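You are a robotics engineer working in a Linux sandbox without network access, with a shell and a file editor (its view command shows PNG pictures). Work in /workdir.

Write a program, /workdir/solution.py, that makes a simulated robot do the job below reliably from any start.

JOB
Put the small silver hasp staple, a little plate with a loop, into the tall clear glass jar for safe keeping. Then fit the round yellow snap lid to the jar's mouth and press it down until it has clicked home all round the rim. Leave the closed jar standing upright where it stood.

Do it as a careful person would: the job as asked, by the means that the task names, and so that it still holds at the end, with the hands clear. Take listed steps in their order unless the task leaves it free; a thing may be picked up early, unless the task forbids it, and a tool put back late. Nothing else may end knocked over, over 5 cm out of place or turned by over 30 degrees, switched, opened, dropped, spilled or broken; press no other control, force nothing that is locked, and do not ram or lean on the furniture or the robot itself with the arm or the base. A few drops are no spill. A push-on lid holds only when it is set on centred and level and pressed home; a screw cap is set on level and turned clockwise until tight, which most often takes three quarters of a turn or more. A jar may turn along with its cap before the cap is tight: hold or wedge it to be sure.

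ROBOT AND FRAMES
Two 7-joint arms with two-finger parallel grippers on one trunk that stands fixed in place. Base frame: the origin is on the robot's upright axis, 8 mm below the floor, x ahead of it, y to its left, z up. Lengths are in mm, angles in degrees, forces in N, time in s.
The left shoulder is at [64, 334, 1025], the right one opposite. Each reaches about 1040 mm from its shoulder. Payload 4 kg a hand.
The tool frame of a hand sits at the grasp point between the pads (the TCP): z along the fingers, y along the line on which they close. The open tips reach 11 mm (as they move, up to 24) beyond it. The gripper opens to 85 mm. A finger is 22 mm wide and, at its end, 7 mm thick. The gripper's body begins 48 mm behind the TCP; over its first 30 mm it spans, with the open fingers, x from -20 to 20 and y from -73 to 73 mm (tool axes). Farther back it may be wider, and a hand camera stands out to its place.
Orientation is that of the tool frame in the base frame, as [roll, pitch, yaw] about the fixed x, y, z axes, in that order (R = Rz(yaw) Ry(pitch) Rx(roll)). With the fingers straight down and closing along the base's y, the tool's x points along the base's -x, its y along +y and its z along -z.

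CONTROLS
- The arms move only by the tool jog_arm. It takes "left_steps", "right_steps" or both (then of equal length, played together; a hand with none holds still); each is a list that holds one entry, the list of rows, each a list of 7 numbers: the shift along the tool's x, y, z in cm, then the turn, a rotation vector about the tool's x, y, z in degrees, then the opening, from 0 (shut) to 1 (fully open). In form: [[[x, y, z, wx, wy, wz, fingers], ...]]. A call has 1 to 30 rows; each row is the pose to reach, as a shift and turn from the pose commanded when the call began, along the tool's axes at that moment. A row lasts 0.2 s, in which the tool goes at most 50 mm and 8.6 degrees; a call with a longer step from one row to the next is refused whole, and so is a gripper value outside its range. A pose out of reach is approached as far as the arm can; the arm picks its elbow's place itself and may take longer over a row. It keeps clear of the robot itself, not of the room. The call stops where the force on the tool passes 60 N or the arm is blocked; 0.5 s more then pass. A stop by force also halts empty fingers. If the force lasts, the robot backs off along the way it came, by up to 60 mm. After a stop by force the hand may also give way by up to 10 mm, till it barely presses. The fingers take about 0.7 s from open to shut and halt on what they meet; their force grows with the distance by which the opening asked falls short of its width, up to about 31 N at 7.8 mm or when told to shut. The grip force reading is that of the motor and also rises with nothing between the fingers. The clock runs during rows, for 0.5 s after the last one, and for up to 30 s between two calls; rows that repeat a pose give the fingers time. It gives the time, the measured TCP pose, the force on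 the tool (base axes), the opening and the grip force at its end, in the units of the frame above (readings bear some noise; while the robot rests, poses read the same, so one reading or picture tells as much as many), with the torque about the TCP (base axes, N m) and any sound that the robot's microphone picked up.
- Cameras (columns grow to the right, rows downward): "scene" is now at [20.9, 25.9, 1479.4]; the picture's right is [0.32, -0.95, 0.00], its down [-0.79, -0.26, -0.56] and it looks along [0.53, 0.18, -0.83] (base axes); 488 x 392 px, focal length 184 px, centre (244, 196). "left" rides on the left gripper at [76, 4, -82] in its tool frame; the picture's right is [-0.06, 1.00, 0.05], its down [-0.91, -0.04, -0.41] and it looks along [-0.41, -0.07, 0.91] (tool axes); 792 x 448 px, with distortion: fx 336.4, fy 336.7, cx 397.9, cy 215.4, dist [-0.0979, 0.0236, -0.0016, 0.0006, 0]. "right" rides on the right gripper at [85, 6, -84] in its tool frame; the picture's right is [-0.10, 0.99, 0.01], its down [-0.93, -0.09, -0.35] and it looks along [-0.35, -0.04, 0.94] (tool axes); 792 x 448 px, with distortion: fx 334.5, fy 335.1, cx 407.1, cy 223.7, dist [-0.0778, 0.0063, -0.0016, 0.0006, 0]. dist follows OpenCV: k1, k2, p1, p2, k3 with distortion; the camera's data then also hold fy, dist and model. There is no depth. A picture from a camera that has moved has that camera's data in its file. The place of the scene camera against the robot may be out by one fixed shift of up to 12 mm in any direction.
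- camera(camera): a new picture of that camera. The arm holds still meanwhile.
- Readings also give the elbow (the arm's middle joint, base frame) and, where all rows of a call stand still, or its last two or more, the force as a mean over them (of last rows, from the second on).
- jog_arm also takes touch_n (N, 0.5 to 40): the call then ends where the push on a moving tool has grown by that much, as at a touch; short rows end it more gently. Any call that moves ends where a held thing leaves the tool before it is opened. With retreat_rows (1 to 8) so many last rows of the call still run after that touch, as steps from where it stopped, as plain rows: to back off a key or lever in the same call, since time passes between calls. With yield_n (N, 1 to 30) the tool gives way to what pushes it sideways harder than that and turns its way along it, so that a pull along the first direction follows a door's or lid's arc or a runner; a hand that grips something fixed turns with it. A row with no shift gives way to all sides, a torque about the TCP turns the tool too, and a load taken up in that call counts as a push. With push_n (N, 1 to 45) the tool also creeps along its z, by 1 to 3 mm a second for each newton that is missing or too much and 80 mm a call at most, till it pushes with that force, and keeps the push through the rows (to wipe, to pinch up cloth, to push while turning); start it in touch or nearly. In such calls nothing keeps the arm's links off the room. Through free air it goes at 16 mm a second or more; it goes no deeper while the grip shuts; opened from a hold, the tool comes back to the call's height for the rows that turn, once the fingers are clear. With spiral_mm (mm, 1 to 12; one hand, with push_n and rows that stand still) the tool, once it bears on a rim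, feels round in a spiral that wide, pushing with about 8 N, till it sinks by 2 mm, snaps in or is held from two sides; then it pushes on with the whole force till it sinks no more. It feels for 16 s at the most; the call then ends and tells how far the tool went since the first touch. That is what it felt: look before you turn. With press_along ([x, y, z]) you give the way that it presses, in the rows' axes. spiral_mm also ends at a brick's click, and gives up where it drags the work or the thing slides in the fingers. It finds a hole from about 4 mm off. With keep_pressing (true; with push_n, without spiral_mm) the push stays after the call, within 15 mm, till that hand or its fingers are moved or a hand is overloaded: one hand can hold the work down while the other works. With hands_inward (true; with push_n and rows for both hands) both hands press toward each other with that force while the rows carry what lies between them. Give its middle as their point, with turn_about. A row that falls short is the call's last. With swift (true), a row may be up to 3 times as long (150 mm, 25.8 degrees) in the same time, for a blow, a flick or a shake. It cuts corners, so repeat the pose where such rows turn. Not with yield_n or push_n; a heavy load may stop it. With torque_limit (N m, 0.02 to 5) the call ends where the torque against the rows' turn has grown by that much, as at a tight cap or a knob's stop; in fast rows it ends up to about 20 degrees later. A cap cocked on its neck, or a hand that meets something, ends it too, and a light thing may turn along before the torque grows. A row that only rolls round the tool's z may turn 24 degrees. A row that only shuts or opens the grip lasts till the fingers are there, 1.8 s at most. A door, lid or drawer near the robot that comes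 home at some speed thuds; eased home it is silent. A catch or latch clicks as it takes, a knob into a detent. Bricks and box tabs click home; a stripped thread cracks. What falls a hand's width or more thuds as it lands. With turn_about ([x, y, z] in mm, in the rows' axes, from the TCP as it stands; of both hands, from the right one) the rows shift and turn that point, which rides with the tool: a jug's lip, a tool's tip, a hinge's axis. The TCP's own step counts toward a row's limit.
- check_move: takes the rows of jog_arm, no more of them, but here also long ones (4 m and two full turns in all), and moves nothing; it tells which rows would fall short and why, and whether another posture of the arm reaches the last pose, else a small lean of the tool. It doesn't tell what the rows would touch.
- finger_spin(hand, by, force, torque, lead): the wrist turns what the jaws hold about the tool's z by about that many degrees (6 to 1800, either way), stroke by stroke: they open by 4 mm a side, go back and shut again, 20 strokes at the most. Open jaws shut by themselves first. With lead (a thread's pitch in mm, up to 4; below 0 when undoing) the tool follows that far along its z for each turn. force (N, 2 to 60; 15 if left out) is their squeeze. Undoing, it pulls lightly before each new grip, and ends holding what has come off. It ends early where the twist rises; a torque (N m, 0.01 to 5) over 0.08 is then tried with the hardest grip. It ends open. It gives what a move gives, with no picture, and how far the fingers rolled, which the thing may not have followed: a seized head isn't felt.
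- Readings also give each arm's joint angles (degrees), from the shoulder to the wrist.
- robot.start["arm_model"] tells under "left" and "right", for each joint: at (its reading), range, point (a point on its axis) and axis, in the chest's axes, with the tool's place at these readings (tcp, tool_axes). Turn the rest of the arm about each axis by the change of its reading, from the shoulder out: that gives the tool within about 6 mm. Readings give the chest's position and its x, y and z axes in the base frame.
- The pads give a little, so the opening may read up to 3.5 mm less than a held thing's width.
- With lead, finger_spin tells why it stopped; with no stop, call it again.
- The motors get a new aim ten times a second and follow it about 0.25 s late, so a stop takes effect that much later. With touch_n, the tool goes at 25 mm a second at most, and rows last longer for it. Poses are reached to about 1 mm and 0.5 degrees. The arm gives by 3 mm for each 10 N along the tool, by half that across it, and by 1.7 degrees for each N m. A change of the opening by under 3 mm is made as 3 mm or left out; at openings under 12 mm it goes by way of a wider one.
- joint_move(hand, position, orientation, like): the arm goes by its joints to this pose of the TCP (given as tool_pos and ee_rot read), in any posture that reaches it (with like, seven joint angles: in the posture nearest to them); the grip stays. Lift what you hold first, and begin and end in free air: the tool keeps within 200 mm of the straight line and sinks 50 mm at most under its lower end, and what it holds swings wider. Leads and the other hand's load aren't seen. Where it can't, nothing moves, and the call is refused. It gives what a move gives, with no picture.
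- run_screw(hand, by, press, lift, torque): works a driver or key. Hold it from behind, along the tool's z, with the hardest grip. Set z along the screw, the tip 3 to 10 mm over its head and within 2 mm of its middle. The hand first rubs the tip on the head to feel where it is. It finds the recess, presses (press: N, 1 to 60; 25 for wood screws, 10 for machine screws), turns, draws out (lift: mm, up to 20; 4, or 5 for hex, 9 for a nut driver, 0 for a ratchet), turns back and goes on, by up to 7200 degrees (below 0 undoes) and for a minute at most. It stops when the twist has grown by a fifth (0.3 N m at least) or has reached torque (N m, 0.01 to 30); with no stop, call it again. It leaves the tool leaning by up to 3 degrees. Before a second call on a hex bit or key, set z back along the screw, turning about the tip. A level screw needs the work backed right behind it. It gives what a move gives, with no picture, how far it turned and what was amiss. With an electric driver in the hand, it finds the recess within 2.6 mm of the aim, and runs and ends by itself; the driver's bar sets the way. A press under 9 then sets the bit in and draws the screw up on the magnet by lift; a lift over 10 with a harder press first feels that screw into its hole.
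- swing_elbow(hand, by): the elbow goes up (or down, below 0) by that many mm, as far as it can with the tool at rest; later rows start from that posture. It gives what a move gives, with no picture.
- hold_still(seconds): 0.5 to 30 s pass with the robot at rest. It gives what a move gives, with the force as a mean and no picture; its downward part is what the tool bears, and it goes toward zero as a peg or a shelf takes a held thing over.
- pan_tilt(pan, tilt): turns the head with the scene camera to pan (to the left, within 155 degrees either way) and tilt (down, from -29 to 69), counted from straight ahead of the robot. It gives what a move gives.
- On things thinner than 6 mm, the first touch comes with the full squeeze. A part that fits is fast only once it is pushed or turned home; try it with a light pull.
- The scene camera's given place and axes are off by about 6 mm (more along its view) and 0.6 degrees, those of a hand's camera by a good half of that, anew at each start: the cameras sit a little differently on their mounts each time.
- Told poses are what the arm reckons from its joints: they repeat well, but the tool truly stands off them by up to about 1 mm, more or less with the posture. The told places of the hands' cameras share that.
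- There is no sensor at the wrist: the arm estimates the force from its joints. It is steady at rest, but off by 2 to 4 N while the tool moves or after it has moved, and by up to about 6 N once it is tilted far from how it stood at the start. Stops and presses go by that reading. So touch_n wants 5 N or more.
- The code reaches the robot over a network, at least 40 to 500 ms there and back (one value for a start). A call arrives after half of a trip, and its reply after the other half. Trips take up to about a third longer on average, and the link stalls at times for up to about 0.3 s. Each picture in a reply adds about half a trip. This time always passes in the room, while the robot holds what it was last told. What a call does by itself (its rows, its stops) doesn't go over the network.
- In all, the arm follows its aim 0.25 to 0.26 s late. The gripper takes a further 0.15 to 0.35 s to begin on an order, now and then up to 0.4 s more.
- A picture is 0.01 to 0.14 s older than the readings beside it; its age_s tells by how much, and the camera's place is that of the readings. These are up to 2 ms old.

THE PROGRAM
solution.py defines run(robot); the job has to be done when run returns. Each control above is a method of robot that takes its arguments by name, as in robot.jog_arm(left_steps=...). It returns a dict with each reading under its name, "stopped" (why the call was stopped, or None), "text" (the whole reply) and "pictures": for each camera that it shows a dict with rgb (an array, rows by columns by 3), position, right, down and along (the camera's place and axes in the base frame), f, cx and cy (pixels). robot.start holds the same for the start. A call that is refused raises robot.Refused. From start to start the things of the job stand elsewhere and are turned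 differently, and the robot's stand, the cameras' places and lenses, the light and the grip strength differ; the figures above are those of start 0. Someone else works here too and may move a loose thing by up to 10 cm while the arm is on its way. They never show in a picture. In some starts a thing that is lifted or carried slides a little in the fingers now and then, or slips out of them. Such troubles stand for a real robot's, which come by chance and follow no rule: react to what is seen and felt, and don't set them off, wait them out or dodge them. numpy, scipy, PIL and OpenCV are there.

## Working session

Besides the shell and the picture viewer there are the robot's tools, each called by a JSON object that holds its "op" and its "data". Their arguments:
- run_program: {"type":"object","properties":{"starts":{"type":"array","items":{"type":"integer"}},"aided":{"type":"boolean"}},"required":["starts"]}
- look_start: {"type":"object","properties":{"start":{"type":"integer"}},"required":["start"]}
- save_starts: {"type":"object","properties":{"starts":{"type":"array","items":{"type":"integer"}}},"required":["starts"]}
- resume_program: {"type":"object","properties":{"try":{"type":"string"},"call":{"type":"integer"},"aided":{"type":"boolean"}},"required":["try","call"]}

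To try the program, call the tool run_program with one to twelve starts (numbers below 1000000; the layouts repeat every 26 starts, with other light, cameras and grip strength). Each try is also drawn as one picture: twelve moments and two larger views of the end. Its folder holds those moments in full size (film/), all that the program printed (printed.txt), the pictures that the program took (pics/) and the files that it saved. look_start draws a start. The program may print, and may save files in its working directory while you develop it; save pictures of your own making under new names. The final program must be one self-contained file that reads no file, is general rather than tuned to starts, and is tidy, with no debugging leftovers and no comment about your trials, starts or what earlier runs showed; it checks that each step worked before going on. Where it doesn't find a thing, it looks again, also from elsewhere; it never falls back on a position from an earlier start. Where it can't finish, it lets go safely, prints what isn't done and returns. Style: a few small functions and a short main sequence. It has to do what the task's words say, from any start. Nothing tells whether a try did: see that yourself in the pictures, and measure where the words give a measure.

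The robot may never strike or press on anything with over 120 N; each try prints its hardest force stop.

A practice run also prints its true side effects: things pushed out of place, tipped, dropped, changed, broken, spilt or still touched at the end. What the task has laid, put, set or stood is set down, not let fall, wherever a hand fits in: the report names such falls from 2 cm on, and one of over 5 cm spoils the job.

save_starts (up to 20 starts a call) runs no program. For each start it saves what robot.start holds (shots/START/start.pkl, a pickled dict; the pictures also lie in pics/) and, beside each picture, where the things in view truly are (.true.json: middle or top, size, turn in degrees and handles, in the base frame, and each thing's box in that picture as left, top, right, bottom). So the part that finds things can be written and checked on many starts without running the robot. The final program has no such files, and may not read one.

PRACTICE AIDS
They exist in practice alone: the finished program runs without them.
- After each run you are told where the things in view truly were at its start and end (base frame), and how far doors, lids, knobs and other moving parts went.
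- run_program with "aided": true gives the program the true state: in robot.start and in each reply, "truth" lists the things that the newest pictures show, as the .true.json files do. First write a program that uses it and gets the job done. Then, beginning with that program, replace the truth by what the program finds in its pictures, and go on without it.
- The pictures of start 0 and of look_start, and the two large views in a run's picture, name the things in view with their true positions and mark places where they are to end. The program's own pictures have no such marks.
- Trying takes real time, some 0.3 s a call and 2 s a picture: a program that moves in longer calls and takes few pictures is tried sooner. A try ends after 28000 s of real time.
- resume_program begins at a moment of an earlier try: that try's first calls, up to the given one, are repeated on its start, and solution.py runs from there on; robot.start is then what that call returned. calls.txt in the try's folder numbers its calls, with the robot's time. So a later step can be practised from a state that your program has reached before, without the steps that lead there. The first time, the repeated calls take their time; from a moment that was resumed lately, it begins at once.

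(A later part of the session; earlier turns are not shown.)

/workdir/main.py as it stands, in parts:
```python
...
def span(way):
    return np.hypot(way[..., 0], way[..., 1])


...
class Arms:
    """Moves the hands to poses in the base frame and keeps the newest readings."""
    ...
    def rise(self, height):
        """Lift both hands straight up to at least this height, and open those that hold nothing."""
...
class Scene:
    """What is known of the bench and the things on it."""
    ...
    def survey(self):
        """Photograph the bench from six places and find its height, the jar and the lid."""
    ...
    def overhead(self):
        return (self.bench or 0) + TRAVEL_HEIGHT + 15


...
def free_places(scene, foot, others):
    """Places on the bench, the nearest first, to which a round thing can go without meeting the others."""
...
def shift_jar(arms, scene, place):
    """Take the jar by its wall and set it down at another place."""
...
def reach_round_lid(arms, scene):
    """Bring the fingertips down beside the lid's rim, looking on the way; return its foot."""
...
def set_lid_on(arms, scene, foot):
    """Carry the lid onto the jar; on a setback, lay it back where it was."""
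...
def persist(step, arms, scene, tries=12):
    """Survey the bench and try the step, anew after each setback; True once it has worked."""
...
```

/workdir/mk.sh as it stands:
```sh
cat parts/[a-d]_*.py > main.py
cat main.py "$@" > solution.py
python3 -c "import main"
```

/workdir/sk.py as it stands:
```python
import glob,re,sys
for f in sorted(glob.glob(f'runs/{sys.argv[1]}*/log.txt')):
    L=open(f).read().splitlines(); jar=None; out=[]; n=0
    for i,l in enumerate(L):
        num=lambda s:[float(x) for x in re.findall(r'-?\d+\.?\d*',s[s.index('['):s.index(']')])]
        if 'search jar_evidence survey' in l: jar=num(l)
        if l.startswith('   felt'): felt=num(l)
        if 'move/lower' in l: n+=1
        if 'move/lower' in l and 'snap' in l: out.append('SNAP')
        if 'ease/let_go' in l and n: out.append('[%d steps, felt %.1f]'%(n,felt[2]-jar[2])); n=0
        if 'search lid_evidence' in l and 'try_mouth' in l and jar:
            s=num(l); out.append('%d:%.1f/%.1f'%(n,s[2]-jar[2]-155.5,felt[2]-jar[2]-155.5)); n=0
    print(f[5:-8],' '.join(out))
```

{"op": "run_program", "data": {"starts": [52052,52029,326,325,333,129,117,61]}}

```text
start 52052: the program ran to its end; ended at 223 s after 99 calls; force stops 0; side effects: none; picture: runs/088_start52052/film.png
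truly, at the start (base frame, mm): hasp staple middle [734.0, 145.0, 798.0], turned 78.0 degrees; glass storage jar middle [607.0, 160.0, 870.0], turned 164.0 degrees
truly, at the end (base frame, mm): hasp staple middle [605.0, 159.0, 803.0], turned 77.0 degrees; glass storage jar middle [608.0, 161.0, 870.0], turned 163.0 degrees; steel backing bar middle [789.0, 583.0, 801.0], turned -83.0 degrees; lid middle [608.0, 161.0, 955.0], turned -83.0 degrees; black hinge middle [909.0, -571.0, 791.0], turned -140.0 degrees; hinge leaf middle [921.0, -585.0, 794.0], turned to -19.9 degrees (shut 0.0, open -180.0); sheet offcut middle [937.0, -554.0, 793.0], turned -91.0 degrees; punched disc middle [823.0, 232.0, 788.0], turned -46.0 degrees; hinge leaf middle [952.0, -566.0, 791.0], turned to 0.0 degrees (shut 0.0, open -180.0); small tin middle [562.0, 773.0, 818.0], turned -83.0 degrees; hinge leaf middle [957.0, -588.0, 803.0], turned to 0.0 degrees (shut 0.0, open -180.0); black hinge middle [955.0, -567.0, 789.0], turned -123.0 degrees; black hinge middle [958.0, -590.0, 801.0], turned -132.0 degrees; hinge leaf middle [974.0, -600.0, 797.0], turned to -45.2 degrees (shut 0.0, open -180.0); black hinge middle [974.0, -599.0, 789.0], turned -149.0 degrees; short door panel middle [1053.0, 629.0, 901.0], turned -79.0 degrees
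truly, parts that move: hinge leaf turns from 0 (shut) to -180 (open) degrees: 0 at the start, 0 to 0 on the way, 0 at the end; hinge leaf turns from 0 (shut) to -180 (open) degrees: 0 at the start, 0 to 0 on the way, 0 at the end; hinge leaf turns from 0 (shut) to -180 (open) degrees: -14.5 at the start, -14.5 to -14.5 on the way, -14.5 at the end; hinge leaf turns from 0 (shut) to -180 (open) degrees: -86.8 at the start, -86.8 to -86.8 on the way, -86.8 at the end; hinge leaf turns from 0 (shut) to -180 (open) degrees: 0 at the start, 0 to 0 on the way, 0 at the end; hinge leaf turns from 0 (shut) to -180 (open) degrees: -19.9 at the start, -19.9 to -19.9 on the way, -19.9 at the end; hinge leaf turns from 0 (shut) to -180 (open) degrees: 0 at the start, 0 to 0 on the way, 0 at the end; hinge leaf turns from 0 (shut) to -180 (open) degrees: 0 at the start, 0 to 0 on the way, 0 at the end
Done: the staple is in the jar and the lid has snapped home.

start 52029: the program ran to its end; ended at 413 s after 179 calls; force stops 0; side effects: none; picture: runs/088_start52029/film.png
truly, at the start (base frame, mm): hasp staple middle [848.0, 78.0, 798.0], turned -124.0 degrees; glass storage jar middle [704.0, -85.0, 869.0], turned 176.0 degrees
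truly, at the end (base frame, mm): hasp staple middle [711.0, -87.0, 803.0], turned -123.0 degrees; glass storage jar middle [705.0, -85.0, 869.0], turned 176.0 degrees; small tin middle [755.0, 649.0, 817.0], turned -97.0 degrees; steel backing bar middle [931.0, 412.0, 800.0], turned -97.0 degrees; lid middle [705.0, -85.0, 955.0], turned -95.0 degrees; sheet offcut middle [808.0, -729.0, 793.0], turned -105.0 degrees; rivet middle [978.0, -509.0, 789.0], turned -90.0 degrees; spare bolt guide middle [951.0, -622.0, 792.0], turned -22.0 degrees; spare bolt guide middle [981.0, -581.0, 793.0], turned -2.0 degrees; front bolt guide middle [974.0, -656.0, 836.0], slid to 41.4 (shut 29.0, open 85.0); rivet snap middle [906.0, -719.0, 802.0], turned 142.0 degrees; front bolt guide middle [976.0, -666.0, 820.0], slid to 29.0 (shut 29.0, open 85.0); ball-pein hammer middle [943.0, -555.0, 800.0], turned 32.0 degrees
truly, parts that move: front bolt guide slides from 29 (shut) to 85 (open) mm: 41.4 at the start, 29 to 41.4 on the way, 29 at the end; hinge leaf turns from 0 (shut) to -180 (open) degrees: 0 at the start, 0 to 0 on the way, 0 at the end; hinge leaf turns from 0 (shut) to -180 (open) degrees: 0 at the start, 0 to 0 on the way, 0 at the end; hinge leaf turns from 0 (shut) to -180 (open) degrees: -87.1 at the start, -87.1 to -87.1 on the way, -87.1 at the end; hinge leaf turns from 0 (shut) to -180 (open) degrees: 0 at the start, 0 to 0 on the way, 0 at the end; hinge leaf turns from 0 (shut) to -180 (open) degrees: -19.1 at the start, -19.1 to -19.1 on the way, -19.1 at the end
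stow_staple: the staple has slipped from the fingers
stow_staple: the staple has slipped from the fingers
Done: the staple is in the jar and the lid has snapped home.

start 326: the program ran to its end; ended at 366 s after 122 calls; force stops 0; side effects: none; picture: runs/088_start326/film.png
truly, at the start (base frame, mm): hasp staple middle [746.0, 101.0, 794.0], turned 71.0 degrees; glass storage jar middle [748.0, -51.0, 865.0], turned -40.0 degrees
truly, at the end (base frame, mm): hasp staple middle [759.0, -59.0, 799.0], turned 61.0 degrees; glass storage jar middle [747.0, -50.0, 865.0], turned -40.0 degrees; steel backing bar middle [877.0, 486.0, 797.0], turned -94.0 degrees; small tin middle [689.0, 714.0, 813.0], turned -94.0 degrees; sheet offcut middle [812.0, -660.0, 788.0], turned -102.0 degrees; spare bolt guide middle [950.0, -546.0, 788.0], turned 161.0 degrees; front bolt guide middle [975.0, -579.0, 831.0], slid to 41.4 (shut 29.0, open 85.0); rivet snap middle [910.0, -645.0, 798.0], turned 145.0 degrees; rivet middle [971.0, -432.0, 785.0], turned -87.0 degrees; spare bolt guide middle [978.0, -503.0, 788.0], turned 1.0 degrees; front bolt guide middle [977.0, -589.0, 816.0], slid to 29.0 (shut 29.0, open 85.0); lid middle [747.0, -50.0, 950.0], turned -85.0 degrees; spare bolt guide middle [999.0, -568.0, 820.0], turned -16.0 degrees; sliding bolt middle [1005.0, -624.0, 837.0], turned 165.0 degrees; ball-pein hammer middle [938.0, -479.0, 796.0], turned 35.0 degrees; sliding bolt middle [1015.0, -615.0, 815.0], turned 94.0 degrees
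truly, parts that move: front bolt guide slides from 29 (shut) to 85 (open) mm: 41.4 at the start, 29 to 41.4 on the way, 29 at the end; hinge leaf turns from 0 (shut) to -180 (open) degrees: 0 at the start, 0 to 0 on the way, 0 at the end; hinge leaf turns from 0 (shut) to -180 (open) degrees: -87.4 at the start, -87.4 to -87.4 on the way, -87.4 at the end; hinge leaf turns from 0 (shut) to -180 (open) degrees: 0 at the start, 0 to 0 on the way, 0 at the end; hinge leaf turns from 0 (shut) to -180 (open) degrees: 0 at the start, 0 to 0 on the way, 0 at the end
stow_staple: the fingers did not meet the bench at the expected height
Done: the staple is in the jar and the lid has snapped home.

start 325: the program ran to its end; ended at 716 s after 260 calls; force stops 0; side effects: none; picture: runs/088_start325/film.png
truly, at the start (base frame, mm): hasp staple middle [872.0, 35.0, 791.0], turned -174.0 degrees; glass storage jar middle [763.0, -179.0, 862.0], turned -79.0 degrees
truly, at the end (base frame, mm): hasp staple middle [779.0, -190.0, 796.0], turned -124.0 degrees; glass storage jar middle [764.0, -179.0, 862.0], turned -77.0 degrees; lid middle [764.0, -179.0, 947.0], turned -63.0 degrees; small tin middle [779.0, 631.0, 810.0], turned -96.0 degrees; steel backing bar middle [960.0, 397.0, 794.0], turned -96.0 degrees; sheet offcut middle [859.0, -746.0, 785.0], turned -104.0 degrees
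truly, parts that move: left drawer slides from 0 (shut) to 330 (open) mm: 0 at the start, 0 to 0 on the way, 0 at the end; hinge leaf turns from 0 (shut) to -180 (open) degrees: 0 at the start, 0 to 0 on the way, 0 at the end; hinge leaf turns from 0 (shut) to -180 (open) degrees: 0 at the start, 0 to 0 on the way, 0 at the end; hinge leaf turns from 0 (shut) to -180 (open) degrees: -87.9 at the start, -87.9 to -87.9 on the way, -87.9 at the end; hinge leaf turns from 0 (shut) to -180 (open) degrees: 0 at the start, 0 to 0 on the way, 0 at the end; hinge leaf turns from 0 (shut) to -180 (open) degrees: 0 at the start, 0 to 0 on the way, 0 at the end; hinge leaf turns from 0 (shut) to -180 (open) degrees: -58.2 at the start, -58.2 to -58.2 on the way, -58.2 at the end
stow_staple: the staple has slipped from the fingers
stow_staple: the staple has slipped from the fingers
stow_staple: the staple has slipped from the fingers
stow_staple: the staple has slipped from the fingers
stow_staple: the staple has slipped from the fingers
Done: the staple is in the jar and the lid has snapped home.

start 333: the program ran to its end; ended at 368 s after 139 calls; force stops 0; side effects: none; picture: runs/088_start333/film.png
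truly, at the start (base frame, mm): hasp staple middle [688.0, 129.0, 790.0], turned 109.0 degrees; glass storage jar middle [769.0, -27.0, 861.0], turned 78.0 degrees; lid middle [678.0, -239.0, 791.0], turned -94.0 degrees
truly, at the end (base frame, mm): hasp staple middle [789.0, -36.0, 795.0], turned 63.0 degrees; glass storage jar middle [768.0, -27.0, 861.0], turned 78.0 degrees; small tin middle [710.0, 702.0, 809.0], turned -94.0 degrees; steel backing bar middle [896.0, 472.0, 792.0], turned -94.0 degrees; spare bolt guide middle [961.0, -560.0, 784.0], turned 161.0 degrees; front bolt guide middle [985.0, -594.0, 827.0], slid to 41.4 (shut 29.0, open 85.0); rivet snap middle [920.0, -659.0, 794.0], turned 144.0 degrees; spare bolt guide middle [989.0, -518.0, 784.0], turned 1.0 degrees; front bolt guide middle [988.0, -603.0, 812.0], slid to 29.0 (shut 29.0, open 85.0); spare bolt guide middle [1009.0, -582.0, 816.0], turned -16.0 degrees; sliding bolt middle [1015.0, -639.0, 833.0], turned 164.0 degrees; lid middle [768.0, -27.0, 946.0], turned -95.0 degrees
truly, parts that move: hinge leaf turns from 0 (shut) to -180 (open) degrees: 0 at the start, 0 to 0 on the way, 0 at the end; hinge leaf turns from 0 (shut) to -180 (open) degrees: 0 at the start, 0 to 0 on the way, 0 at the end; left drawer slides from 0 (shut) to 330 (open) mm: 0 at the start, 0 to 0 on the way, 0 at the end; front bolt guide slides from 29 (shut) to 85 (open) mm: 41.4 at the start, 29 to 41.4 on the way, 29 at the end; hinge leaf turns from 0 (shut) to -180 (open) degrees: 0 at the start, 0 to 0 on the way, 0 at the end; rear bolt guide slides from -85 (shut) to -21 (open) mm: -72.1 at the start, -72.1 to -72.1 on the way, -72.1 at the end
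stow_staple: the staple is not seen where it was sought
stow_staple: the staple was not heard to land
Done: the staple is in the jar and the lid has snapped home.

start 129: the program ran to its end; ended at 329 s after 121 calls; force stops 0; side effects: none; picture: runs/088_start129/film.png
truly, at the start (base frame, mm): hasp staple middle [784.0, -13.0, 792.0], turned -166.0 degrees; glass storage jar middle [688.0, -102.0, 863.0], turned 80.0 degrees
truly, at the end (base frame, mm): hasp staple middle [699.0, -108.0, 797.0], turned -122.0 degrees; glass storage jar middle [687.0, -102.0, 863.0], turned 79.0 degrees; steel backing bar middle [894.0, 479.0, 794.0], turned -96.0 degrees; small tin middle [714.0, 713.0, 811.0], turned -96.0 degrees; lid middle [687.0, -102.0, 949.0], turned -98.0 degrees; spare bolt guide middle [936.0, -554.0, 786.0], turned -21.0 degrees; front bolt guide middle [959.0, -588.0, 830.0], slid to 41.4 (shut 29.0, open 85.0); rivet snap middle [892.0, -651.0, 796.0], turned 143.0 degrees; rivet middle [960.0, -440.0, 784.0], turned -91.0 degrees; spare bolt guide middle [965.0, -512.0, 787.0], turned 0.0 degrees; spare bolt guide middle [984.0, -577.0, 819.0], turned -17.0 degrees; sliding bolt middle [988.0, -633.0, 835.0], turned 163.0 degrees; ball-pein hammer middle [926.0, -487.0, 794.0], turned 33.0 degrees; sliding bolt middle [999.0, -625.0, 813.0], turned 92.0 degrees; rivet middle [1005.0, -478.0, 784.0], turned 51.0 degrees; rear bolt guide middle [999.0, -561.0, 790.0], slid to -72.1 (shut -85.0, open -21.0)
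truly, parts that move: hinge leaf turns from 0 (shut) to -180 (open) degrees: 0 at the start, 0 to 0 on the way, 0 at the end; hinge leaf turns from 0 (shut) to -180 (open) degrees: 0 at the start, 0 to 0 on the way, 0 at the end; front bolt guide slides from 29 (shut) to 85 (open) mm: 41.4 at the start, 29 to 41.4 on the way, 41.4 at the end; hinge leaf turns from 0 (shut) to -180 (open) degrees: -86.6 at the start, -86.6 to -86.6 on the way, -86.6 at the end; left drawer slides from 0 (shut) to 330 (open) mm: 0 at the start, 0 to 0 on the way, 0 at the end; hinge leaf turns from 0 (shut) to -180 (open) degrees: 0 at the start, 0 to 0 on the way, 0 at the end; hinge leaf turns from 0 (shut) to -180 (open) degrees: -19.1 at the start, -19.1 to -19.1 on the way, -19.1 at the end; hinge leaf turns from 0 (shut) to -180 (open) degrees: 0 at the start, 0 to 0 on the way, 0 at the end
Done: the staple is in the jar and the lid has snapped home.

start 117: the program ran to its end; ended at 461 s after 179 calls; force stops 0; side effects: none; picture: runs/088_start117/film.png
truly, at the start (base frame, mm): hasp staple middle [872.0, 35.0, 791.0], turned -174.0 degrees; glass storage jar middle [763.0, -179.0, 862.0], turned -79.0 degrees
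truly, at the end (base frame, mm): hasp staple middle [784.0, -193.0, 796.0], turned -129.0 degrees; glass storage jar middle [764.0, -179.0, 862.0], turned -79.0 degrees; lid middle [764.0, -179.0, 947.0], turned -68.0 degrees; small tin middle [780.0, 631.0, 810.0], turned -96.0 degrees; steel backing bar middle [960.0, 397.0, 794.0], turned -96.0 degrees; sheet offcut middle [858.0, -746.0, 785.0], turned -104.0 degrees
truly, parts that move: kitchen scale tare button slides from 0 (shut) to 2 (open) mm: -0 at the start, -0 to -0 on the way, -0 at the end; hinge leaf turns from 0 (shut) to -180 (open) degrees: 0 at the start, 0 to 0 on the way, 0 at the end; hinge leaf turns from 0 (shut) to -180 (open) degrees: -87.9 at the start, -87.9 to -87.9 on the way, -87.9 at the end; left drawer slides from 0 (shut) to 330 (open) mm: 0 at the start, 0 to 0 on the way, 0 at the end; hinge leaf turns from 0 (shut) to -180 (open) degrees: 0 at the start, -87.9 to 0 on the way, -87.9 at the end; hinge leaf turns from 0 (shut) to -180 (open) degrees: 0 at the start, 0 to 0 on the way, 0 at the end; hinge leaf turns from 0 (shut) to -180 (open) degrees: 0 at the start, 0 to 0 on the way, 0 at the end; hinge leaf turns from 0 (shut) to -180 (open) degrees: 0 at the start, 0 to 0 on the way, 0 at the end
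stow_staple: the staple has slipped from the fingers
stow_staple: the staple has slipped from the fingers
Done: the staple is in the jar and the lid has snapped home.

start 61: the program ran to its end; ended at 568 s after 205 calls; force stops 0; side effects: none; picture: runs/088_start61/film.png
truly, at the start (base frame, mm): hasp staple middle [747.0, 303.0, 795.0], turned 11.0 degrees; glass storage jar middle [777.0, 157.0, 866.0], turned -143.0 degrees
truly, at the end (base frame, mm): hasp staple middle [769.0, 152.0, 796.0], turned 148.0 degrees; glass storage jar middle [777.0, 157.0, 866.0], turned -143.0 degrees; steel backing bar middle [866.0, 575.0, 797.0], turned -86.0 degrees; lid middle [777.0, 157.0, 951.0], turned -91.0 degrees; punched disc middle [845.0, 267.0, 784.0], turned -49.0 degrees; old punched disc middle [861.0, 278.0, 784.0], turned -90.0 degrees; punched disc middle [883.0, 283.0, 784.0], turned -9.0 degrees; small tin middle [648.0, 774.0, 814.0], turned -86.0 degrees; old punched disc middle [861.0, 254.0, 784.0], turned -24.0 degrees; hinge leaf middle [946.0, -598.0, 790.0], turned to -18.6 degrees (shut 0.0, open -180.0); sheet offcut middle [963.0, -568.0, 789.0], turned -94.0 degrees; black hinge middle [952.0, -622.0, 793.0], turned -111.0 degrees; black hinge middle [962.0, -619.0, 791.0], turned -1.0 degrees; hinge leaf middle [962.0, -616.0, 789.0], turned to 0.0 degrees (shut 0.0, open -180.0); hinge leaf middle [978.0, -580.0, 787.0], turned to 0.0 degrees (shut 0.0, open -180.0); hinge leaf middle [959.0, -640.0, 799.0], turned to -0.0 degrees (shut 0.0, open -180.0)
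truly, parts that move: hinge leaf turns from 0 (shut) to -180 (open) degrees: 0 at the start, 0 to 0 on the way, 0 at the end; hinge leaf turns from 0 (shut) to -180 (open) degrees: 0 at the start, 0 to 0 on the way, 0 at the end; hinge leaf turns from 0 (shut) to -180 (open) degrees: -14.5 at the start, -14.5 to -14.5 on the way, -14.5 at the end; hinge leaf turns from 0 (shut) to -180 (open) degrees: -86.8 at the start, -86.8 to -86.8 on the way, -86.8 at the end; hinge leaf turns from 0 (shut) to -180 (open) degrees: -18.6 at the start, -18.6 to -18.6 on the way, -18.6 at the end; hinge leaf turns from 0 (shut) to -180 (open) degrees: 0 at the start, 0 to 0 on the way, 0 at the end; hinge leaf turns from 0 (shut) to -180 (open) degrees: 0 at the start, 0 to 0 on the way, 0 at the end; hinge leaf turns from 0 (shut) to -180 (open) degrees: -0 at the start, -0 to -0 on the way, -0 at the end
stow_staple: the jar seems to have moved
stow_staple: the staple is not seen where it was sought
stow_staple: the staple has slipped from the fingers
stow_staple: the staple was not heard to land
Done: the staple is in the jar and the lid has snapped home.
```

```bash
cd /workdir && python3 sk.py 088
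```

```text
088_start117 16:-0.1/-0.1
088_start129 15:-1.1/0.1
088_start325 SNAP
088_start326 13:-3.1/1.3
088_start333 15:-0.3/0.3
088_start52029 10:6.4/6.4 10:7.2/7.2 14:0.1/0.1
088_start52052 15:-0.4/-0.1
088_start61 15:-0.3/0.3
```

```bash
cd /workdir && cat > e96.py <<'E'


def run(robot):
    arms = Arms(robot)
    scene = Scene(arms)
    scene.survey()
    place = next(p for p in free_places(scene, scene.jar, [scene.lid]) if span(p - scene.jar) > 55)
    print("shift", scene.jar, place)
    shift_jar(arms, scene, place)
    print("now", scene.jar)
    print(persist(return_jar, arms, scene), scene.jar)
    foot = reach_round_lid(arms, scene)
    scene.jar = scene.jar + [12, -25, 0]
    try:
        set_lid_on(arms, scene, foot)
    except Setback as s:
        print("forced error:", s)
    arms.rise(scene.overhead())
    print(persist(close_jar, arms, scene))
E
sh mk.sh parts/z_dev.py e96.py
```

```text
(no output)
```

{"op": "run_program", "data": {"starts": [52052,52029], "aided": true}}

```text
start 52052: the program ran to its end; ended at 730 s after 465 calls; force stops 0; side effects: none; picture: runs/089_start52052/film.png
truly, at the start (base frame, mm): hasp staple middle [734.0, 145.0, 798.0], turned 78.0 degrees; glass storage jar middle [607.0, 160.0, 870.0], turned 164.0 degrees
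truly, at the end (base frame, mm): hasp staple middle [734.0, 145.0, 798.0], turned 78.0 degrees; glass storage jar middle [608.0, 160.0, 870.0], turned 162.0 degrees; lid middle [608.0, 160.0, 955.0], turned -83.0 degrees; old punched disc middle [766.0, 273.0, 788.0], turned -66.0 degrees; punched disc middle [779.0, 269.0, 788.0], turned -68.0 degrees; old punched disc middle [710.0, 353.0, 788.0], turned -24.0 degrees; punched disc middle [752.0, 317.0, 788.0], turned -53.0 degrees; old punched disc middle [756.0, 334.0, 788.0], turned -88.0 degrees; punched disc middle [791.0, 286.0, 788.0], turned -15.0 degrees; old punched disc middle [807.0, 272.0, 788.0], turned -12.0 degrees; punched disc middle [823.0, 232.0, 788.0], turned -46.0 degrees; old punched disc middle [799.0, 302.0, 788.0], turned -63.0 degrees; old punched disc middle [780.0, 368.0, 788.0], turned -46.0 degrees; punched disc middle [796.0, 362.0, 788.0], turned -73.0 degrees; punched disc middle [790.0, 373.0, 788.0], turned -67.0 degrees; old punched disc middle [808.0, 353.0, 788.0], turned -19.0 degrees
truly, parts that move: hinge leaf turns from 0 (shut) to -180 (open) degrees: 0 at the start, 0 to 0 on the way, 0 at the end; hinge leaf turns from 0 (shut) to -180 (open) degrees: 0 at the start, 0 to 0 on the way, 0 at the end; hinge leaf turns from 0 (shut) to -180 (open) degrees: -14.5 at the start, -14.5 to -14.5 on the way, -14.5 at the end; hinge leaf turns from 0 (shut) to -180 (open) degrees: -86.8 at the start, -86.8 to -86.8 on the way, -86.8 at the end; hinge leaf turns from 0 (shut) to -180 (open) degrees: 0 at the start, 0 to 0 on the way, 0 at the end; hinge leaf turns from 0 (shut) to -180 (open) degrees: -58.8 at the start, -58.8 to -58.8 on the way, -58.8 at the end; hinge leaf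 turns from 0 (shut) to -180 (open) degrees: 0 at the start, 0 to 0 on the way, 0 at the end; hinge leaf turns from 0 (shut) to -180 (open) degrees: -19.9 at the start, -19.9 to -19.9 on the way, -19.9 at the end
shift [608.44 160.62 787.38] [668.44 160.62 787.38]
now [667.81 160.   788.  ]
True [608.44 160.94 787.74]
forced error: the lid does not go into the jar's mouth
True

start 52029: the program ran to its end; ended at 1127 s after 563 calls; force stops 0; side effects: jar/cap on the floor; jar/cap was dropped, not set down; picture: runs/089_start52029/film.png
truly, at the start (base frame, mm): hasp staple middle [848.0, 78.0, 798.0], turned -124.0 degrees; glass storage jar middle [704.0, -85.0, 869.0], turned 176.0 degrees
truly, at the end (base frame, mm): 
truly, parts that move: hinge leaf turns from 0 (shut) to -180 (open) degrees: 0 at the start, 0 to 0 on the way, 0 at the end; hinge leaf turns from 0 (shut) to -180 (open) degrees: 0 at the start, 0 to 0 on the way, 0 at the end; hinge leaf turns from 0 (shut) to -180 (open) degrees: -87.1 at the start, -87.1 to -87.1 on the way, -87.1 at the end; hinge leaf turns from 0 (shut) to -180 (open) degrees: 0 at the start, 0 to 0 on the way, 0 at the end; hinge leaf turns from 0 (shut) to -180 (open) degrees: -19.1 at the start, -19.1 to -19.1 on the way, -19.1 at the end; kitchen scale tare button slides from 0 (shut) to 2 (open) mm: -0 at the start, -0 to -0 on the way, -0 at the end; hinge leaf turns from 0 (shut) to -180 (open) degrees: 0 at the start, 0 to 0 on the way, 0 at the end; front bolt guide slides from 29 (shut) to 85 (open) mm: 41.4 at the start, 41.4 to 41.4 on the way, 41.4 at the end
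shift [705.   -83.75 788.66] [765.   -83.75 788.66]
now [766.25 -82.19 789.49]
True [706.25 -80.94 789.01]
forced error: the lid does not go into the jar's mouth
close_jar: the lid is not seen where it was sought
close_jar: the lid is not seen where it was sought
close_jar: the lid is not seen where it was sought
close_jar: the lid is not seen where it was sought
close_jar: the lid is not seen where it was sought
close_jar: the lid is not seen where it was sought
close_jar: the lid is not seen where it was sought
close_jar: the lid is not seen where it was sought
close_jar: the lid is not seen where it was sought
close_jar: the lid is not seen where it was sought
close_jar: the lid is not seen where it was sought
close_jar: the lid is not seen where it was sought
False
```

```bash
cd /workdir && python3 sk.py 089; for d in runs/089*; do grep "TRUTH glass" $d/log.txt | sed 's/ *TRUTH glass storage jar//' | tr '\n' ';'; echo; done
```

```text
089_start52029 37:9.0/9.0 9:9.0/9.0 9:9.2/8.8 9:9.2/8.8 9:8.8/8.8 9:8.8/8.8 9:8.8/8.8 9:8.8/8.8 9:8.8/8.8 9:8.8/8.8 9:9.3/8.6 9:8.8/8.8 9:8.9/8.9 9:9.1/8.8 9:9.1/8.7 9:8.7/8.7 9:8.8/8.8 10:8.9/8.6 10:9.0/8.7 9:9.0/8.7 9:9.1/8.8
089_start52052 37:8.3/8.6 9:8.2/8.5 9:8.2/8.5 9:8.0/8.6 10:8.5/8.5 9:7.8/8.4 10:7.8/8.5 9:7.9/8.5 9:8.1/8.4 10:8.7/8.4 9:7.5/8.4 10:7.7/8.4 9:8.2/8.2 10:8.3/8.3 9:8.5/8.1 10:8.2/8.2 9:8.4/8.4 10:8.3/8.3 9:8.0/8.3 10:8.0/8.3 9:7.8/8.1 10:6.4/6.4 10:6.2/6.2 16:-0.1/-0.1
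 [704.0, -85.0, 869.0] 0 176.0; [765.0, -83.0, 869.0] 0 175.0; [705.0, -82.0, 869.0] 0 174.0; [705.0, -82.0, 870.0] 0 174.0; [705.0, -82.0, 869.0] 0 174.0; [705.0, -82.0, 870.0] 0 174.0; [705.0, -82.0, 869.0] 0 174.0; [705.0, -82.0, 870.0] 0 174.0; [705.0, -82.0, 869.0] 0 174.0; [705.0, -82.0, 870.0] 0 174.0; [705.0, -82.0, 869.0] 0 174.0; [705.0, -82.0, 870.0] 0 174.0; [705.0, -82.0, 869.0] 0 174.0; [705.0, -82.0, 870.0] 0 174.0; [705.0, -82.0, 869.0] 0 174.0; [702.0, -84.0, 869.0] 0 180.0;
 [607.0, 160.0, 870.0] 0 164.0; [667.0, 159.0, 870.0] 0 163.0; [607.0, 160.0, 870.0] 0 162.0; [608.0, 160.0, 870.0] 0 162.0;
```

```bash
cd /workdir; ls runs | tail -5; ls runs/089_start52029; tail -80 runs/089_start52029/log.txt | cut -c1-220
```

```text
088_start52029
088_start52052
088_start61
089_start52029
089_start52052
calls.txt
film
film.png
log.txt
pics
printed.txt
solution.py
      r [ 610.3  -19.7 1069.6] err [ 0.3  0.3 -0.4] hd -20 F [2.5, 2.1, 0.7] op 85.2 [ 76  38  54  76   4  53 -57]
   pic 122 left
   pic 123 right
   calibrate survey 789.1620042424408
   calibrate survey 789.2440543419171
   search jar_evidence survey [702.81 -83.75 789.24] 0.65
   search lid_evidence match_lid/survey [ 955.31 -491.25  789.24] 0.17
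   search lid_evidence match_lid/survey [ 694.69 -118.44  956.62] 0.09
991.7 back_off/rise {'step': 20} True  
      l [ 680.   450.2 1050. ] err [0.  0.2 0. ] hd -70 F [-0.2, 0.9, -2.4] op 85.2 [ -52   83 -116   47   47   91   63]
      r [ 610.3  -19.7 1069.6] err [ 0.3  0.3 -0.4] hd -20 F [2.8, 2.0, 0.6] op 85.2 [ 76  38  54  76   4  53 -57]
1002.1 unfold/survey {} True  
      l [ 540.3  380.4 1090.2] err [0.3 0.4 0.2] hd -5 F [0.8, 2.7, -0.5] op 85.2 [ -98   24 -102  123   61   16  -41]
      r [ 540.2 -159.9 1090. ] err [0.2 0.1 0. ] hd 10 F [3.2, 1.9, 0.4] op 85.2 [ 46   0  18 121  60  16 -71]
   pic 124 left
   pic 125 right
1018.9 unfold/survey {} True  
      l [ 629.8  179.8 1070. ] err [-0.2 -0.2  0. ] hd 20 F [1.2, 0.7, -1.6] op 85.2 [ 42  20  16  93  37  44 -70]
      r [ 699.9 -299.9 1050.2] err [-0.1  0.1  0.2] hd 70 F [-0.1, 1.1, -2.5] op 85.2 [-42  53 -48  64 -23  65  90]
   pic 126 left
   pic 127 right
1036.6 unfold/survey {} True  
      l [ 700.4  519.6 1050.1] err [ 0.4 -0.4  0.1] hd -70 F [-0.2, 0.4, -1.7] op 85.2 [-44  73 -67  15   4 104  86]
      r [ 630.2   50.2 1070. ] err [0.2 0.2 0. ] hd -20 F [2.1, 2.3, 0.5] op 85.2 [ 74  49  59  58  -7  64 -54]
   pic 128 left
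   pic 129 right
   calibrate survey 788.4309970677389
   calibrate survey 788.4402318164184
   search jar_evidence survey [703.12 -83.44 788.44] 0.68
   search lid_evidence match_lid/survey [1000.94 -234.38  788.44] 0.2
   search lid_evidence match_lid/survey [ 725.94 -102.81  942.69] 0.09
1040.0 back_off/rise {'step': 20} True  
      l [ 700.4  519.7 1050. ] err [ 0.4 -0.3  0. ] hd -70 F [-0.2, 0.4, -1.7] op 85.2 [-44  73 -67  15   4 104  86]
      r [ 630.2   50.2 1070. ] err [0.2 0.2 0. ] hd -20 F [2.2, 2.2, 0.5] op 85.2 [ 74  49  59  58  -7  64 -54]
1051.6 unfold/survey {} True  
      l [ 539.7  219.7 1089.8] err [-0.3 -0.3 -0.2] hd -5 F [-0.1, 1.2, -0.6] op 85.2 [-70  -8 -80 122  -5   7  -4]
      r [ 540.1 -320.4 1089.7] err [ 0.1 -0.4 -0.3] hd 10 F [2.1, 3.2, -0.5] op 85.2 [ 56 -10  57 126 -23   9  36]
   pic 130 left
   pic 131 right
1063.9 unfold/survey {} True  
      l [ 629.8   19.5 1070.4] err [-0.2 -0.5  0.4] hd 20 F [0.3, 2.0, -0.4] op 85.2 [ 51  33  10  71  36  61 -77]
      r [ 699.9 -459.7 1049.7] err [-0.1  0.3 -0.3] hd 70 F [-0.2, 1.0, -2.4] op 85.2 [-45  62 -40  38 -23  90  93]
   pic 132 left
   pic 133 right
1080.7 unfold/survey {} True  
      l [ 699.5  360.  1050.2] err [-0.5  0.   0.2] hd -70 F [-0.6, 0.4, -0.9] op 85.2 [-51  74 -94  57  28  74  64]
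      r [ 629.8 -110.1 1069.7] err [-0.2 -0.1 -0.3] hd -20 F [2.8, 1.9, -0.2] op 85.2 [ 71  32  55  86   6  44 -51]
   pic 134 left
   pic 135 right
   calibrate survey 789.1063698648447
   calibrate survey 789.2554623223991
   search jar_evidence survey [702.81 -84.06 789.26] 0.72
   search lid_evidence match_lid/survey [ 926.88 -604.38  789.26] 0.24
   search lid_evidence match_lid/survey [ 719.69 -106.88  938.82] 0.09
1084.1 back_off/rise {'step': 20} True  
      l [ 699.5  360.  1050.1] err [-0.5  0.   0.1] hd -70 F [-0.8, 0.4, -0.8] op 85.2 [-51  74 -94  57  28  74  64]
      r [ 629.9 -110.1 1069.7] err [-0.1 -0.1 -0.3] hd -20 F [2.8, 2.0, -0.2] op 85.2 [ 71  32  55  86   6  44 -51]
1093.3 unfold/survey {} True  
      l [ 459.7  309.8 1090.5] err [-0.3 -0.2  0.5] hd -5 F [-0.2, 0.8, -0.7] op 85.2 [ -8 -17  -5 134 -35  12  39]
      r [ 460.3 -230.  1090.3] err [0.3 0.  0.3] hd 10 F [2.2, 1.6, -0.5] op 85.2 [  6 -14 -10 133  16  10 -21]
   pic 136 left
   pic 137 right
1106.7 unfold/survey {} True  
      l [ 550.1  109.7 1070.1] err [ 0.1 -0.3  0.1] hd 20 F [0.4, 2.4, -0.2] op 85.2 [ -98  -27 -121   95   13   43  -59]
      r [ 619.9 -369.7 1050. ] err [-0.1  0.3  0. ] hd 70 F [-0.7, 0.5, -3.0] op 85.2 [-58  51 -55  75 -20  67  94]
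   pic 138 left
   pic 139 right
1123.8 unfold/survey {} True  
      l [ 619.7  450.4 1050.1] err [-0.3  0.4  0.1] hd -70 F [0.6, 0.7, -2.1] op 85.2 [-65  72 -90  63  19  78  72]
      r [ 549.7  -19.8 1070.5] err [-0.3  0.2  0.5] hd -20 F [2.3, 1.5, 1.2] op 85.2 [ 86  34  58  84   8  53 -63]
   pic 140 left
   pic 141 right
   calibrate survey 788.4995187620927
   calibrate survey 788.5383145924731
   search jar_evidence survey [702.5  -83.44 788.54] 0.67
   search lid_evidence match_lid/survey [652.5   65.62 788.54] 0.18
   search lid_evidence match_lid/survey [714.69 -94.69 952.16] 0.1
1127.1 back_off/rise {'step': 20} True  
      l [ 619.7  450.4 1050.1] err [-0.3  0.4  0.1] hd -70 F [0.7, 0.7, -2.0] op 85.2 [-65  72 -90  63  19  78  72]
      r [ 549.7  -19.8 1070.6] err [-0.3  0.2  0.6] hd -20 F [2.1, 1.5, 1.3] op 85.2 [ 87  34  58  84   8  53 -63]
```

```bash
cd /workdir; cat parts/d_task.py
```

```text
# ---------------------------------------------------------------- carrying with both hands

def both_round(foot, headings, gap):
    return {hand: rim_pose(foot, heading, gap) for hand, heading in zip(HANDS, headings)}


class Hold:
    """The lid, or the equally wide jar, squeezed between the four fingertips of both hands."""

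    def __init__(self, arms, headings):
        self.arms, self.headings, self.holding = arms, headings, False
        self.squeeze, self.trim, self.idle = 8.0, 0.0, 0.0

    def across(self):
        return unit(self.headings.mean() + 90)

    def pressure(self):
        return (self.arms.force("left") - self.arms.force("right")) @ self.across() / 2

    def feel(self):
        """The thing's foot, from the circle through the fingertips; also evens out the next move's hold."""
        corners = np.vstack([self.arms.corners(hand, 1) for hand in HANDS])
        middle = corners.mean(0)
        flat = (corners - middle)[:, :2]
        middle[:2] += np.linalg.lstsq(np.c_[2 * flat, np.ones(4)], (flat ** 2).sum(1), rcond=None)[0][:2]
        self.holding = abs(span(corners - middle).mean() - LID_RADIUS) < 2.8
        if not self.holding:
            raise Setback("nothing is between the hands")
        lacking = RIM_FORCE - (self.pressure() - self.idle)
        if abs(lacking) > 1.5:
            self.squeeze = np.clip(self.squeeze + 0.6 * lacking, 7, 20)
        self.trim += 0.35 * (corners[2:, 2].mean() - corners[:2, 2].mean())
        return middle - RIM_HEIGHT * UP

    def move(self, foot, step):
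        for _ in range(3):
            inward = self.trim * UP - self.squeeze * self.across()
            goals = {hand: rim_pose(foot + SIDE[hand] * inward, heading) for hand, heading in zip(HANDS, self.headings)}
            arrived = self.arms.move(goals, step=step, rest=2, give=40)
            felt = self.feel()
            if arrived:
                return felt
        raise Setback("the hands are held up")

    def take(self, foot):
        self.arms.move(both_round(foot, self.headings, 0.6), step=4, rest=2)
        self.idle = self.pressure()
        for lift in (0, 0, 20):
            self.move(foot + lift * UP, 4)

    def carry(self, start, end, headings, height):
        """Lift the thing from one foot to a height and bring it over another."""
        way = np.linspace(np.r_[start[:2], height], np.r_[end[:2], height], 3)
        for foot, self.headings in zip(way, np.linspace(self.headings, headings, 3)):
            self.move(foot, 15)

    def lower(self, foot):
        """Go down in small steps, keeping the thing centred over a foot, only until something bears it."""
        aim, lags = foot.copy(), []
        for height in np.arange(18, -10, -1.5):
            felt = self.move(aim + height * UP, 4)
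            aim[:2] += 0.7 * (foot - felt)[:2]
            lags.append([self.arms.pose(hand)[0][2] - self.arms.aim[hand][0][2] for hand in HANDS])
            if max(lags[-1] - np.median(lags, axis=0)) > 3:
                break
        return felt

    def ease(self, back=0, down=0):
        """Take the squeeze off: aim each hand this far back and down from where it is."""
        goals = {hand: (self.arms.pose(hand)[0] - back * unit(heading) - down * UP, attitude(heading, RIM_PITCH))
                 for hand, heading in zip(HANDS, self.headings)}
        self.arms.back_off(goals, step=5, rest=2, give=40)

    def let_go(self, bench):
        """Slide the fingers down the thing's side until it no longer wedges them apart, then draw them back."""
        self.ease()
        for down in (14, 24, 34):
            if self.holding:
                room = min(self.arms.corners(hand, -1)[:, 2].min() for hand in HANDS) - bench
                self.ease(4, min(down, room + 3))
                self.holding = max(map(self.arms.opening, HANDS)) > JAWS_OPEN + 0.45
        self.ease(RIM_GAP)


def shift_jar(arms, scene, place):
    """Take the jar by its wall and set it down at another place."""
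    (first, last), wall = plan_carry(scene, scene.jar, place), 100 * UP
    scene.jar_home = scene.jar if scene.jar_home is None else scene.jar_home
    arms.go(both_round(scene.jar + (CARRY_HEIGHT + 25) * UP, first, RIM_GAP), jaws=JAWS_OPEN)
    arms.go(both_round(scene.jar + wall, first, RIM_GAP), step=8, touch_n=7)
    hold = Hold(arms, first)
    try:
        hold.take(scene.jar + wall)
        hold.carry(scene.jar, place, last, scene.bench + wall[2] + 17)
        hold.lower(place + wall)
    finally:
        hold.let_go(scene.bench)
    arms.rise(scene.overhead())
    scene.survey()
    if span(scene.jar - place) > 8:
        raise Setback("the jar does not stand where it was set")


# ---------------------------------------------------------------- the staple

def get_at(arms, scene, staple):
    """The hand and attitude for the staple; where the jar bars the way, it is first set aside."""
    with suppress(Setback):
        return plan_pinch(staple, scene.jar, scene.lid)
    shift_jar(arms, scene, plan_room(scene, staple))
    return plan_pinch(staple, scene.jar, scene.lid)


def pinch_staple(arms, scene, staple):
    """Look closely at the staple, feel for the bench beside it and pinch its loop; return the hand."""
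    scene.tried.append(staple.foot)
    hand, turn = get_at(arms, scene, staple)
    lean = abs(turn[2, 1])

    def above(height):
        return {hand: pose_with(PINCH_POINT, staple.foot + height * UP, turn)}

    arms.go(stance(ASIDE) | above(TRAVEL_HEIGHT), jaws=PINCH_JAWS)
    scene.check_jar(scene.look())
    arms.go(above(60), step=10, touch_n=10)
    from_afar, staple = staple.score, refit_staple(scene.look([hand]), staple, (6, 6, 0, 12))
    if from_afar * staple.score < 0.03:
        raise scene.missing("staple")
    arms.go(above(30), step=10, touch_n=8)
    arms.move(above(-8), step=2, touch_n=6)
    scene.check_touch(arms.corners(hand, -1)[:, 2].min() - 7 * lean + 0.3)
    arms.move(arms.shifted([hand], (6 - 10 * lean) * UP))
    arms.move(arms.shifted([hand], 0), jaws=0, rest=2)
    if not arms.pinches(hand):
        raise Setback("the fingers shut on nothing")
    scene.tried.pop()
    return hand


def check_pinch(arms, hand):
    if not arms.pinches(hand):
        raise Setback("the staple has slipped from the fingers")


def lower_into_jar(arms, scene, hand):
    """Reach as deep into the jar as the hand fits, and let the staple go there."""
    heading = bearing(scene.jar - SHOULDER[hand])
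    overs = [pose_with(PINCH_POINT, scene.jar + TRAVEL_HEIGHT * UP + ahead * unit(heading), attitude(heading, pitch))
             for pitch, ahead in ((80, 7), (72, 12), (65, 15), (58, 18), (51, 18), (45, 18))]
    position, turn = next((pose for pose in overs if can_reach(hand, pose)), overs[-1])
    loose = arms.opening(hand) + 14
    depth = next(d for d in count(60) if clearance((position - d * UP, turn), loose, scene.jar, JAR_HEIGHT) < 3)
    arms.rise(scene.overhead())
    check_pinch(arms, hand)
    arms.go(stance(ASIDE) | {hand: (position, turn)}, step=20)
    scene.check_jar(scene.look())
    arms.go(arms.shifted([hand], -depth * UP), step=5, touch_n=7)
    scene.check_jar(scene.look())
    check_pinch(arms, hand)
    arms.heard = ""
    arms.move(arms.shifted([hand], 0), jaws=loose, rest=4)
    if "thud" not in arms.heard:
        raise Setback("the staple was not heard to land")


def put_staple_back(arms, scene, hand, position, turn):
    arms.rise(scene.overhead())
    arms.go({hand: (np.r_[position[:2], scene.overhead()], turn)}, step=20)
    arms.move({hand: (position, turn)}, step=10, touch_n=8)
    arms.move(arms.shifted([hand], 0), jaws=PINCH_JAWS)


def stow_staple(arms, scene):
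    staple = scene.find_staple()
    if scene.staple_in_jar(staple):
        return
    hand = pinch_staple(arms, scene, staple)
    taken_at = arms.aim[hand]
    try:
        lower_into_jar(arms, scene, hand)
    finally:
        if arms.pinches(hand):
            put_staple_back(arms, scene, hand, *taken_at)


# ---------------------------------------------------------------- the lid

def slide_lid(arms, scene):
    """Push the lid over the bench with the shut fingers, to where both hands can take it."""
    start, end, hand, turn = plan_slide(scene)
    way, across = unit(bearing(end - start) + np.array([0, 90]))
    leading_edge = turn @ (np.sign(way @ turn) * [16, 7, 0])

    def above(spot, height):
        return {hand: pose_with(PINCH_POINT, spot + height * UP - (leading_edge @ across) * across, turn)}

    arms.go(stance(ASIDE) | above(start, TRAVEL_HEIGHT), jaws=0)
    arms.go(above(start, 20), step=10, touch_n=8)
    arms.go(above(end, 20), step=8, touch_n=10)
    arms.go(above(end - 8 * way, 20))
    arms.rise(scene.overhead())
    scene.survey()


def reach_round_lid(arms, scene):
    """Bring the fingertips down beside the lid's rim, looking on the way; return its foot."""
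    headings = plan_carry(scene, scene.lid, scene.jar)[0]
    arms.go(both_round(np.r_[scene.lid[:2], scene.bench + CARRY_HEIGHT + 25], headings, RIM_GAP), jaws=JAWS_OPEN)
    views = scene.look()
    scene.check_jar(views)
    foot = spot_lid(views, scene.lid, (10, 10, 0))
    arms.go(both_round(foot + 2 * UP, headings, RIM_GAP), step=8, touch_n=10)
    views = scene.look()
    foot = spot_lid(views, foot)
    if all(seal_shows(view, foot) for view in views):
        raise Setback("the lid lies upside down")
    return np.r_[foot[:2], max(foot[2], scene.bench)]


def try_mouth(hold, scene, aside):
    """Lower the lid onto the jar, this far aside; return how far above its seat it comes to rest."""
    felt = hold.lower(scene.seat() + aside)
    if "snap" in hold.arms.heard:
        return 0
    seen = spot_lid(scene.look(), felt)
    if max(felt[2], seen[2]) < scene.seat()[2] - 4:
        raise Setback("the lid does not come to rest on the jar")
    return seen[2] - scene.seat()[2]


def sink_lid(hold, scene):
    """Find the jar's mouth: where the lid meets the rim, lift it and try again along a close spiral."""
    spiral, heights = [np.sqrt(k) * unit(137.5 * k) for k in range(20)], []
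    for aside in spiral:
        heights.append(try_mouth(hold, scene, aside))
        if heights[-1] < MOUTH_PLAY / 2:
            return
    if try_mouth(hold, scene, spiral[np.argmin(heights)]) > MOUTH_PLAY:
        raise Setback("the lid does not go into the jar's mouth")


def set_lid_on(arms, scene, foot):
    """Carry the lid onto the jar; on a setback, lay it back where it was."""
    (first, last), height = plan_carry(scene, scene.lid, scene.jar), scene.bench + CARRY_HEIGHT
    hold = Hold(arms, first)
    try:
        hold.take(foot)
        hold.carry(foot, scene.jar, last, height)
        sink_lid(hold, scene)
    except Setback:
        hold.carry(hold.feel(), foot, first, height)
        hold.move(foot, 8)
        raise
    finally:
        hold.let_go(scene.bench)


def press_lid(arms, foot, headings):
    """Press with four fingertips spaced round the lid, harder and harder until it has snapped."""
    tips = np.array([-11, 0, tip_reach(PRESS_JAWS)])
    spots = {hand: foot + LID_HEIGHT * UP + SIDE[hand] * PRESS_OFFSET * unit(headings.mean() + 90) for hand in HANDS}

    def above(height):
        return {hand: pose_with(tips, spots[hand] + height * UP, attitude(heading, PRESS_PITCH))
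                for hand, heading in zip(HANDS, headings)}

    def load():
        return sum(arms.force(hand)[2] for hand in HANDS)

    arms.rise(foot[2] + 75)
    arms.go(above(30), jaws=PRESS_JAWS, step=20)
    arms.go(above(5), step=5, rest=2)
    idle = load()
    for _ in range(16):
        drift = {hand: (arms.corners(hand, -1).mean(0) - spots[hand]) * [1, 1, 0] for hand in HANDS}
        arms.move({hand: (position - 4.5 * UP - drift[hand], turn) for hand, (position, turn) in arms.aim.items()},
                  step=3, rest=2, give=80)
        if load() - idle > PRESS_FORCES["snap" not in arms.heard]:
            break
    arms.back_off(above(18), step=4)
    arms.rise(foot[2] + 75)
    if "snap" not in arms.heard:
        raise Setback("the lid did not snap")


def fit_lid(arms, scene):
    if not scene.lid_on_jar() and widest(rim_grips(scene.lid, scene.jar)) < 147:
        slide_lid(arms, scene)
    set_lid_on(arms, scene, reach_round_lid(arms, scene))
    scene.check_lid_seated()


def close_jar(arms, scene):
    if not scene.lid_seated(MOUTH_PLAY if "snap" in arms.heard else SEAT_PLAY):
        arms.heard = ""
        fit_lid(arms, scene)
    press_lid(arms, scene.lid, plan_carry(scene, scene.lid, scene.jar)[1])
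    scene.check_lid_seated()


# ---------------------------------------------------------------- the job

def persist(step, arms, scene, tries=12):
    """Survey the bench and try the step, anew after each setback; True once it has worked."""
    for _ in range(tries):
        try:
            scene.survey()
            step(arms, scene)
            return True
        except (Setback, arms.robot.Refused) as setback:
            print(f"{step.__name__}: {setback}")
        finally:
            arms.rise(scene.overhead())
    return False


def return_jar(arms, scene):
    shift_jar(arms, scene, scene.jar_home)


def run(robot):
    arms = Arms(robot)
    scene = Scene(arms)
    stowed = persist(stow_staple, arms, scene)
    if scene.jar_home is not None and not persist(return_jar, arms, scene):
        print("Not done: the jar is not back in its place.")
    if not stowed:
        print("Not done: the staple is not in the jar, and the lid is not on.")
    elif not persist(close_jar, arms, scene):
        print("Not done: the lid is not pressed home on the jar.")
    else:
        print("Done: the staple is in the jar and the lid has snapped home.")
    arms.move(stance(ASIDE))
```

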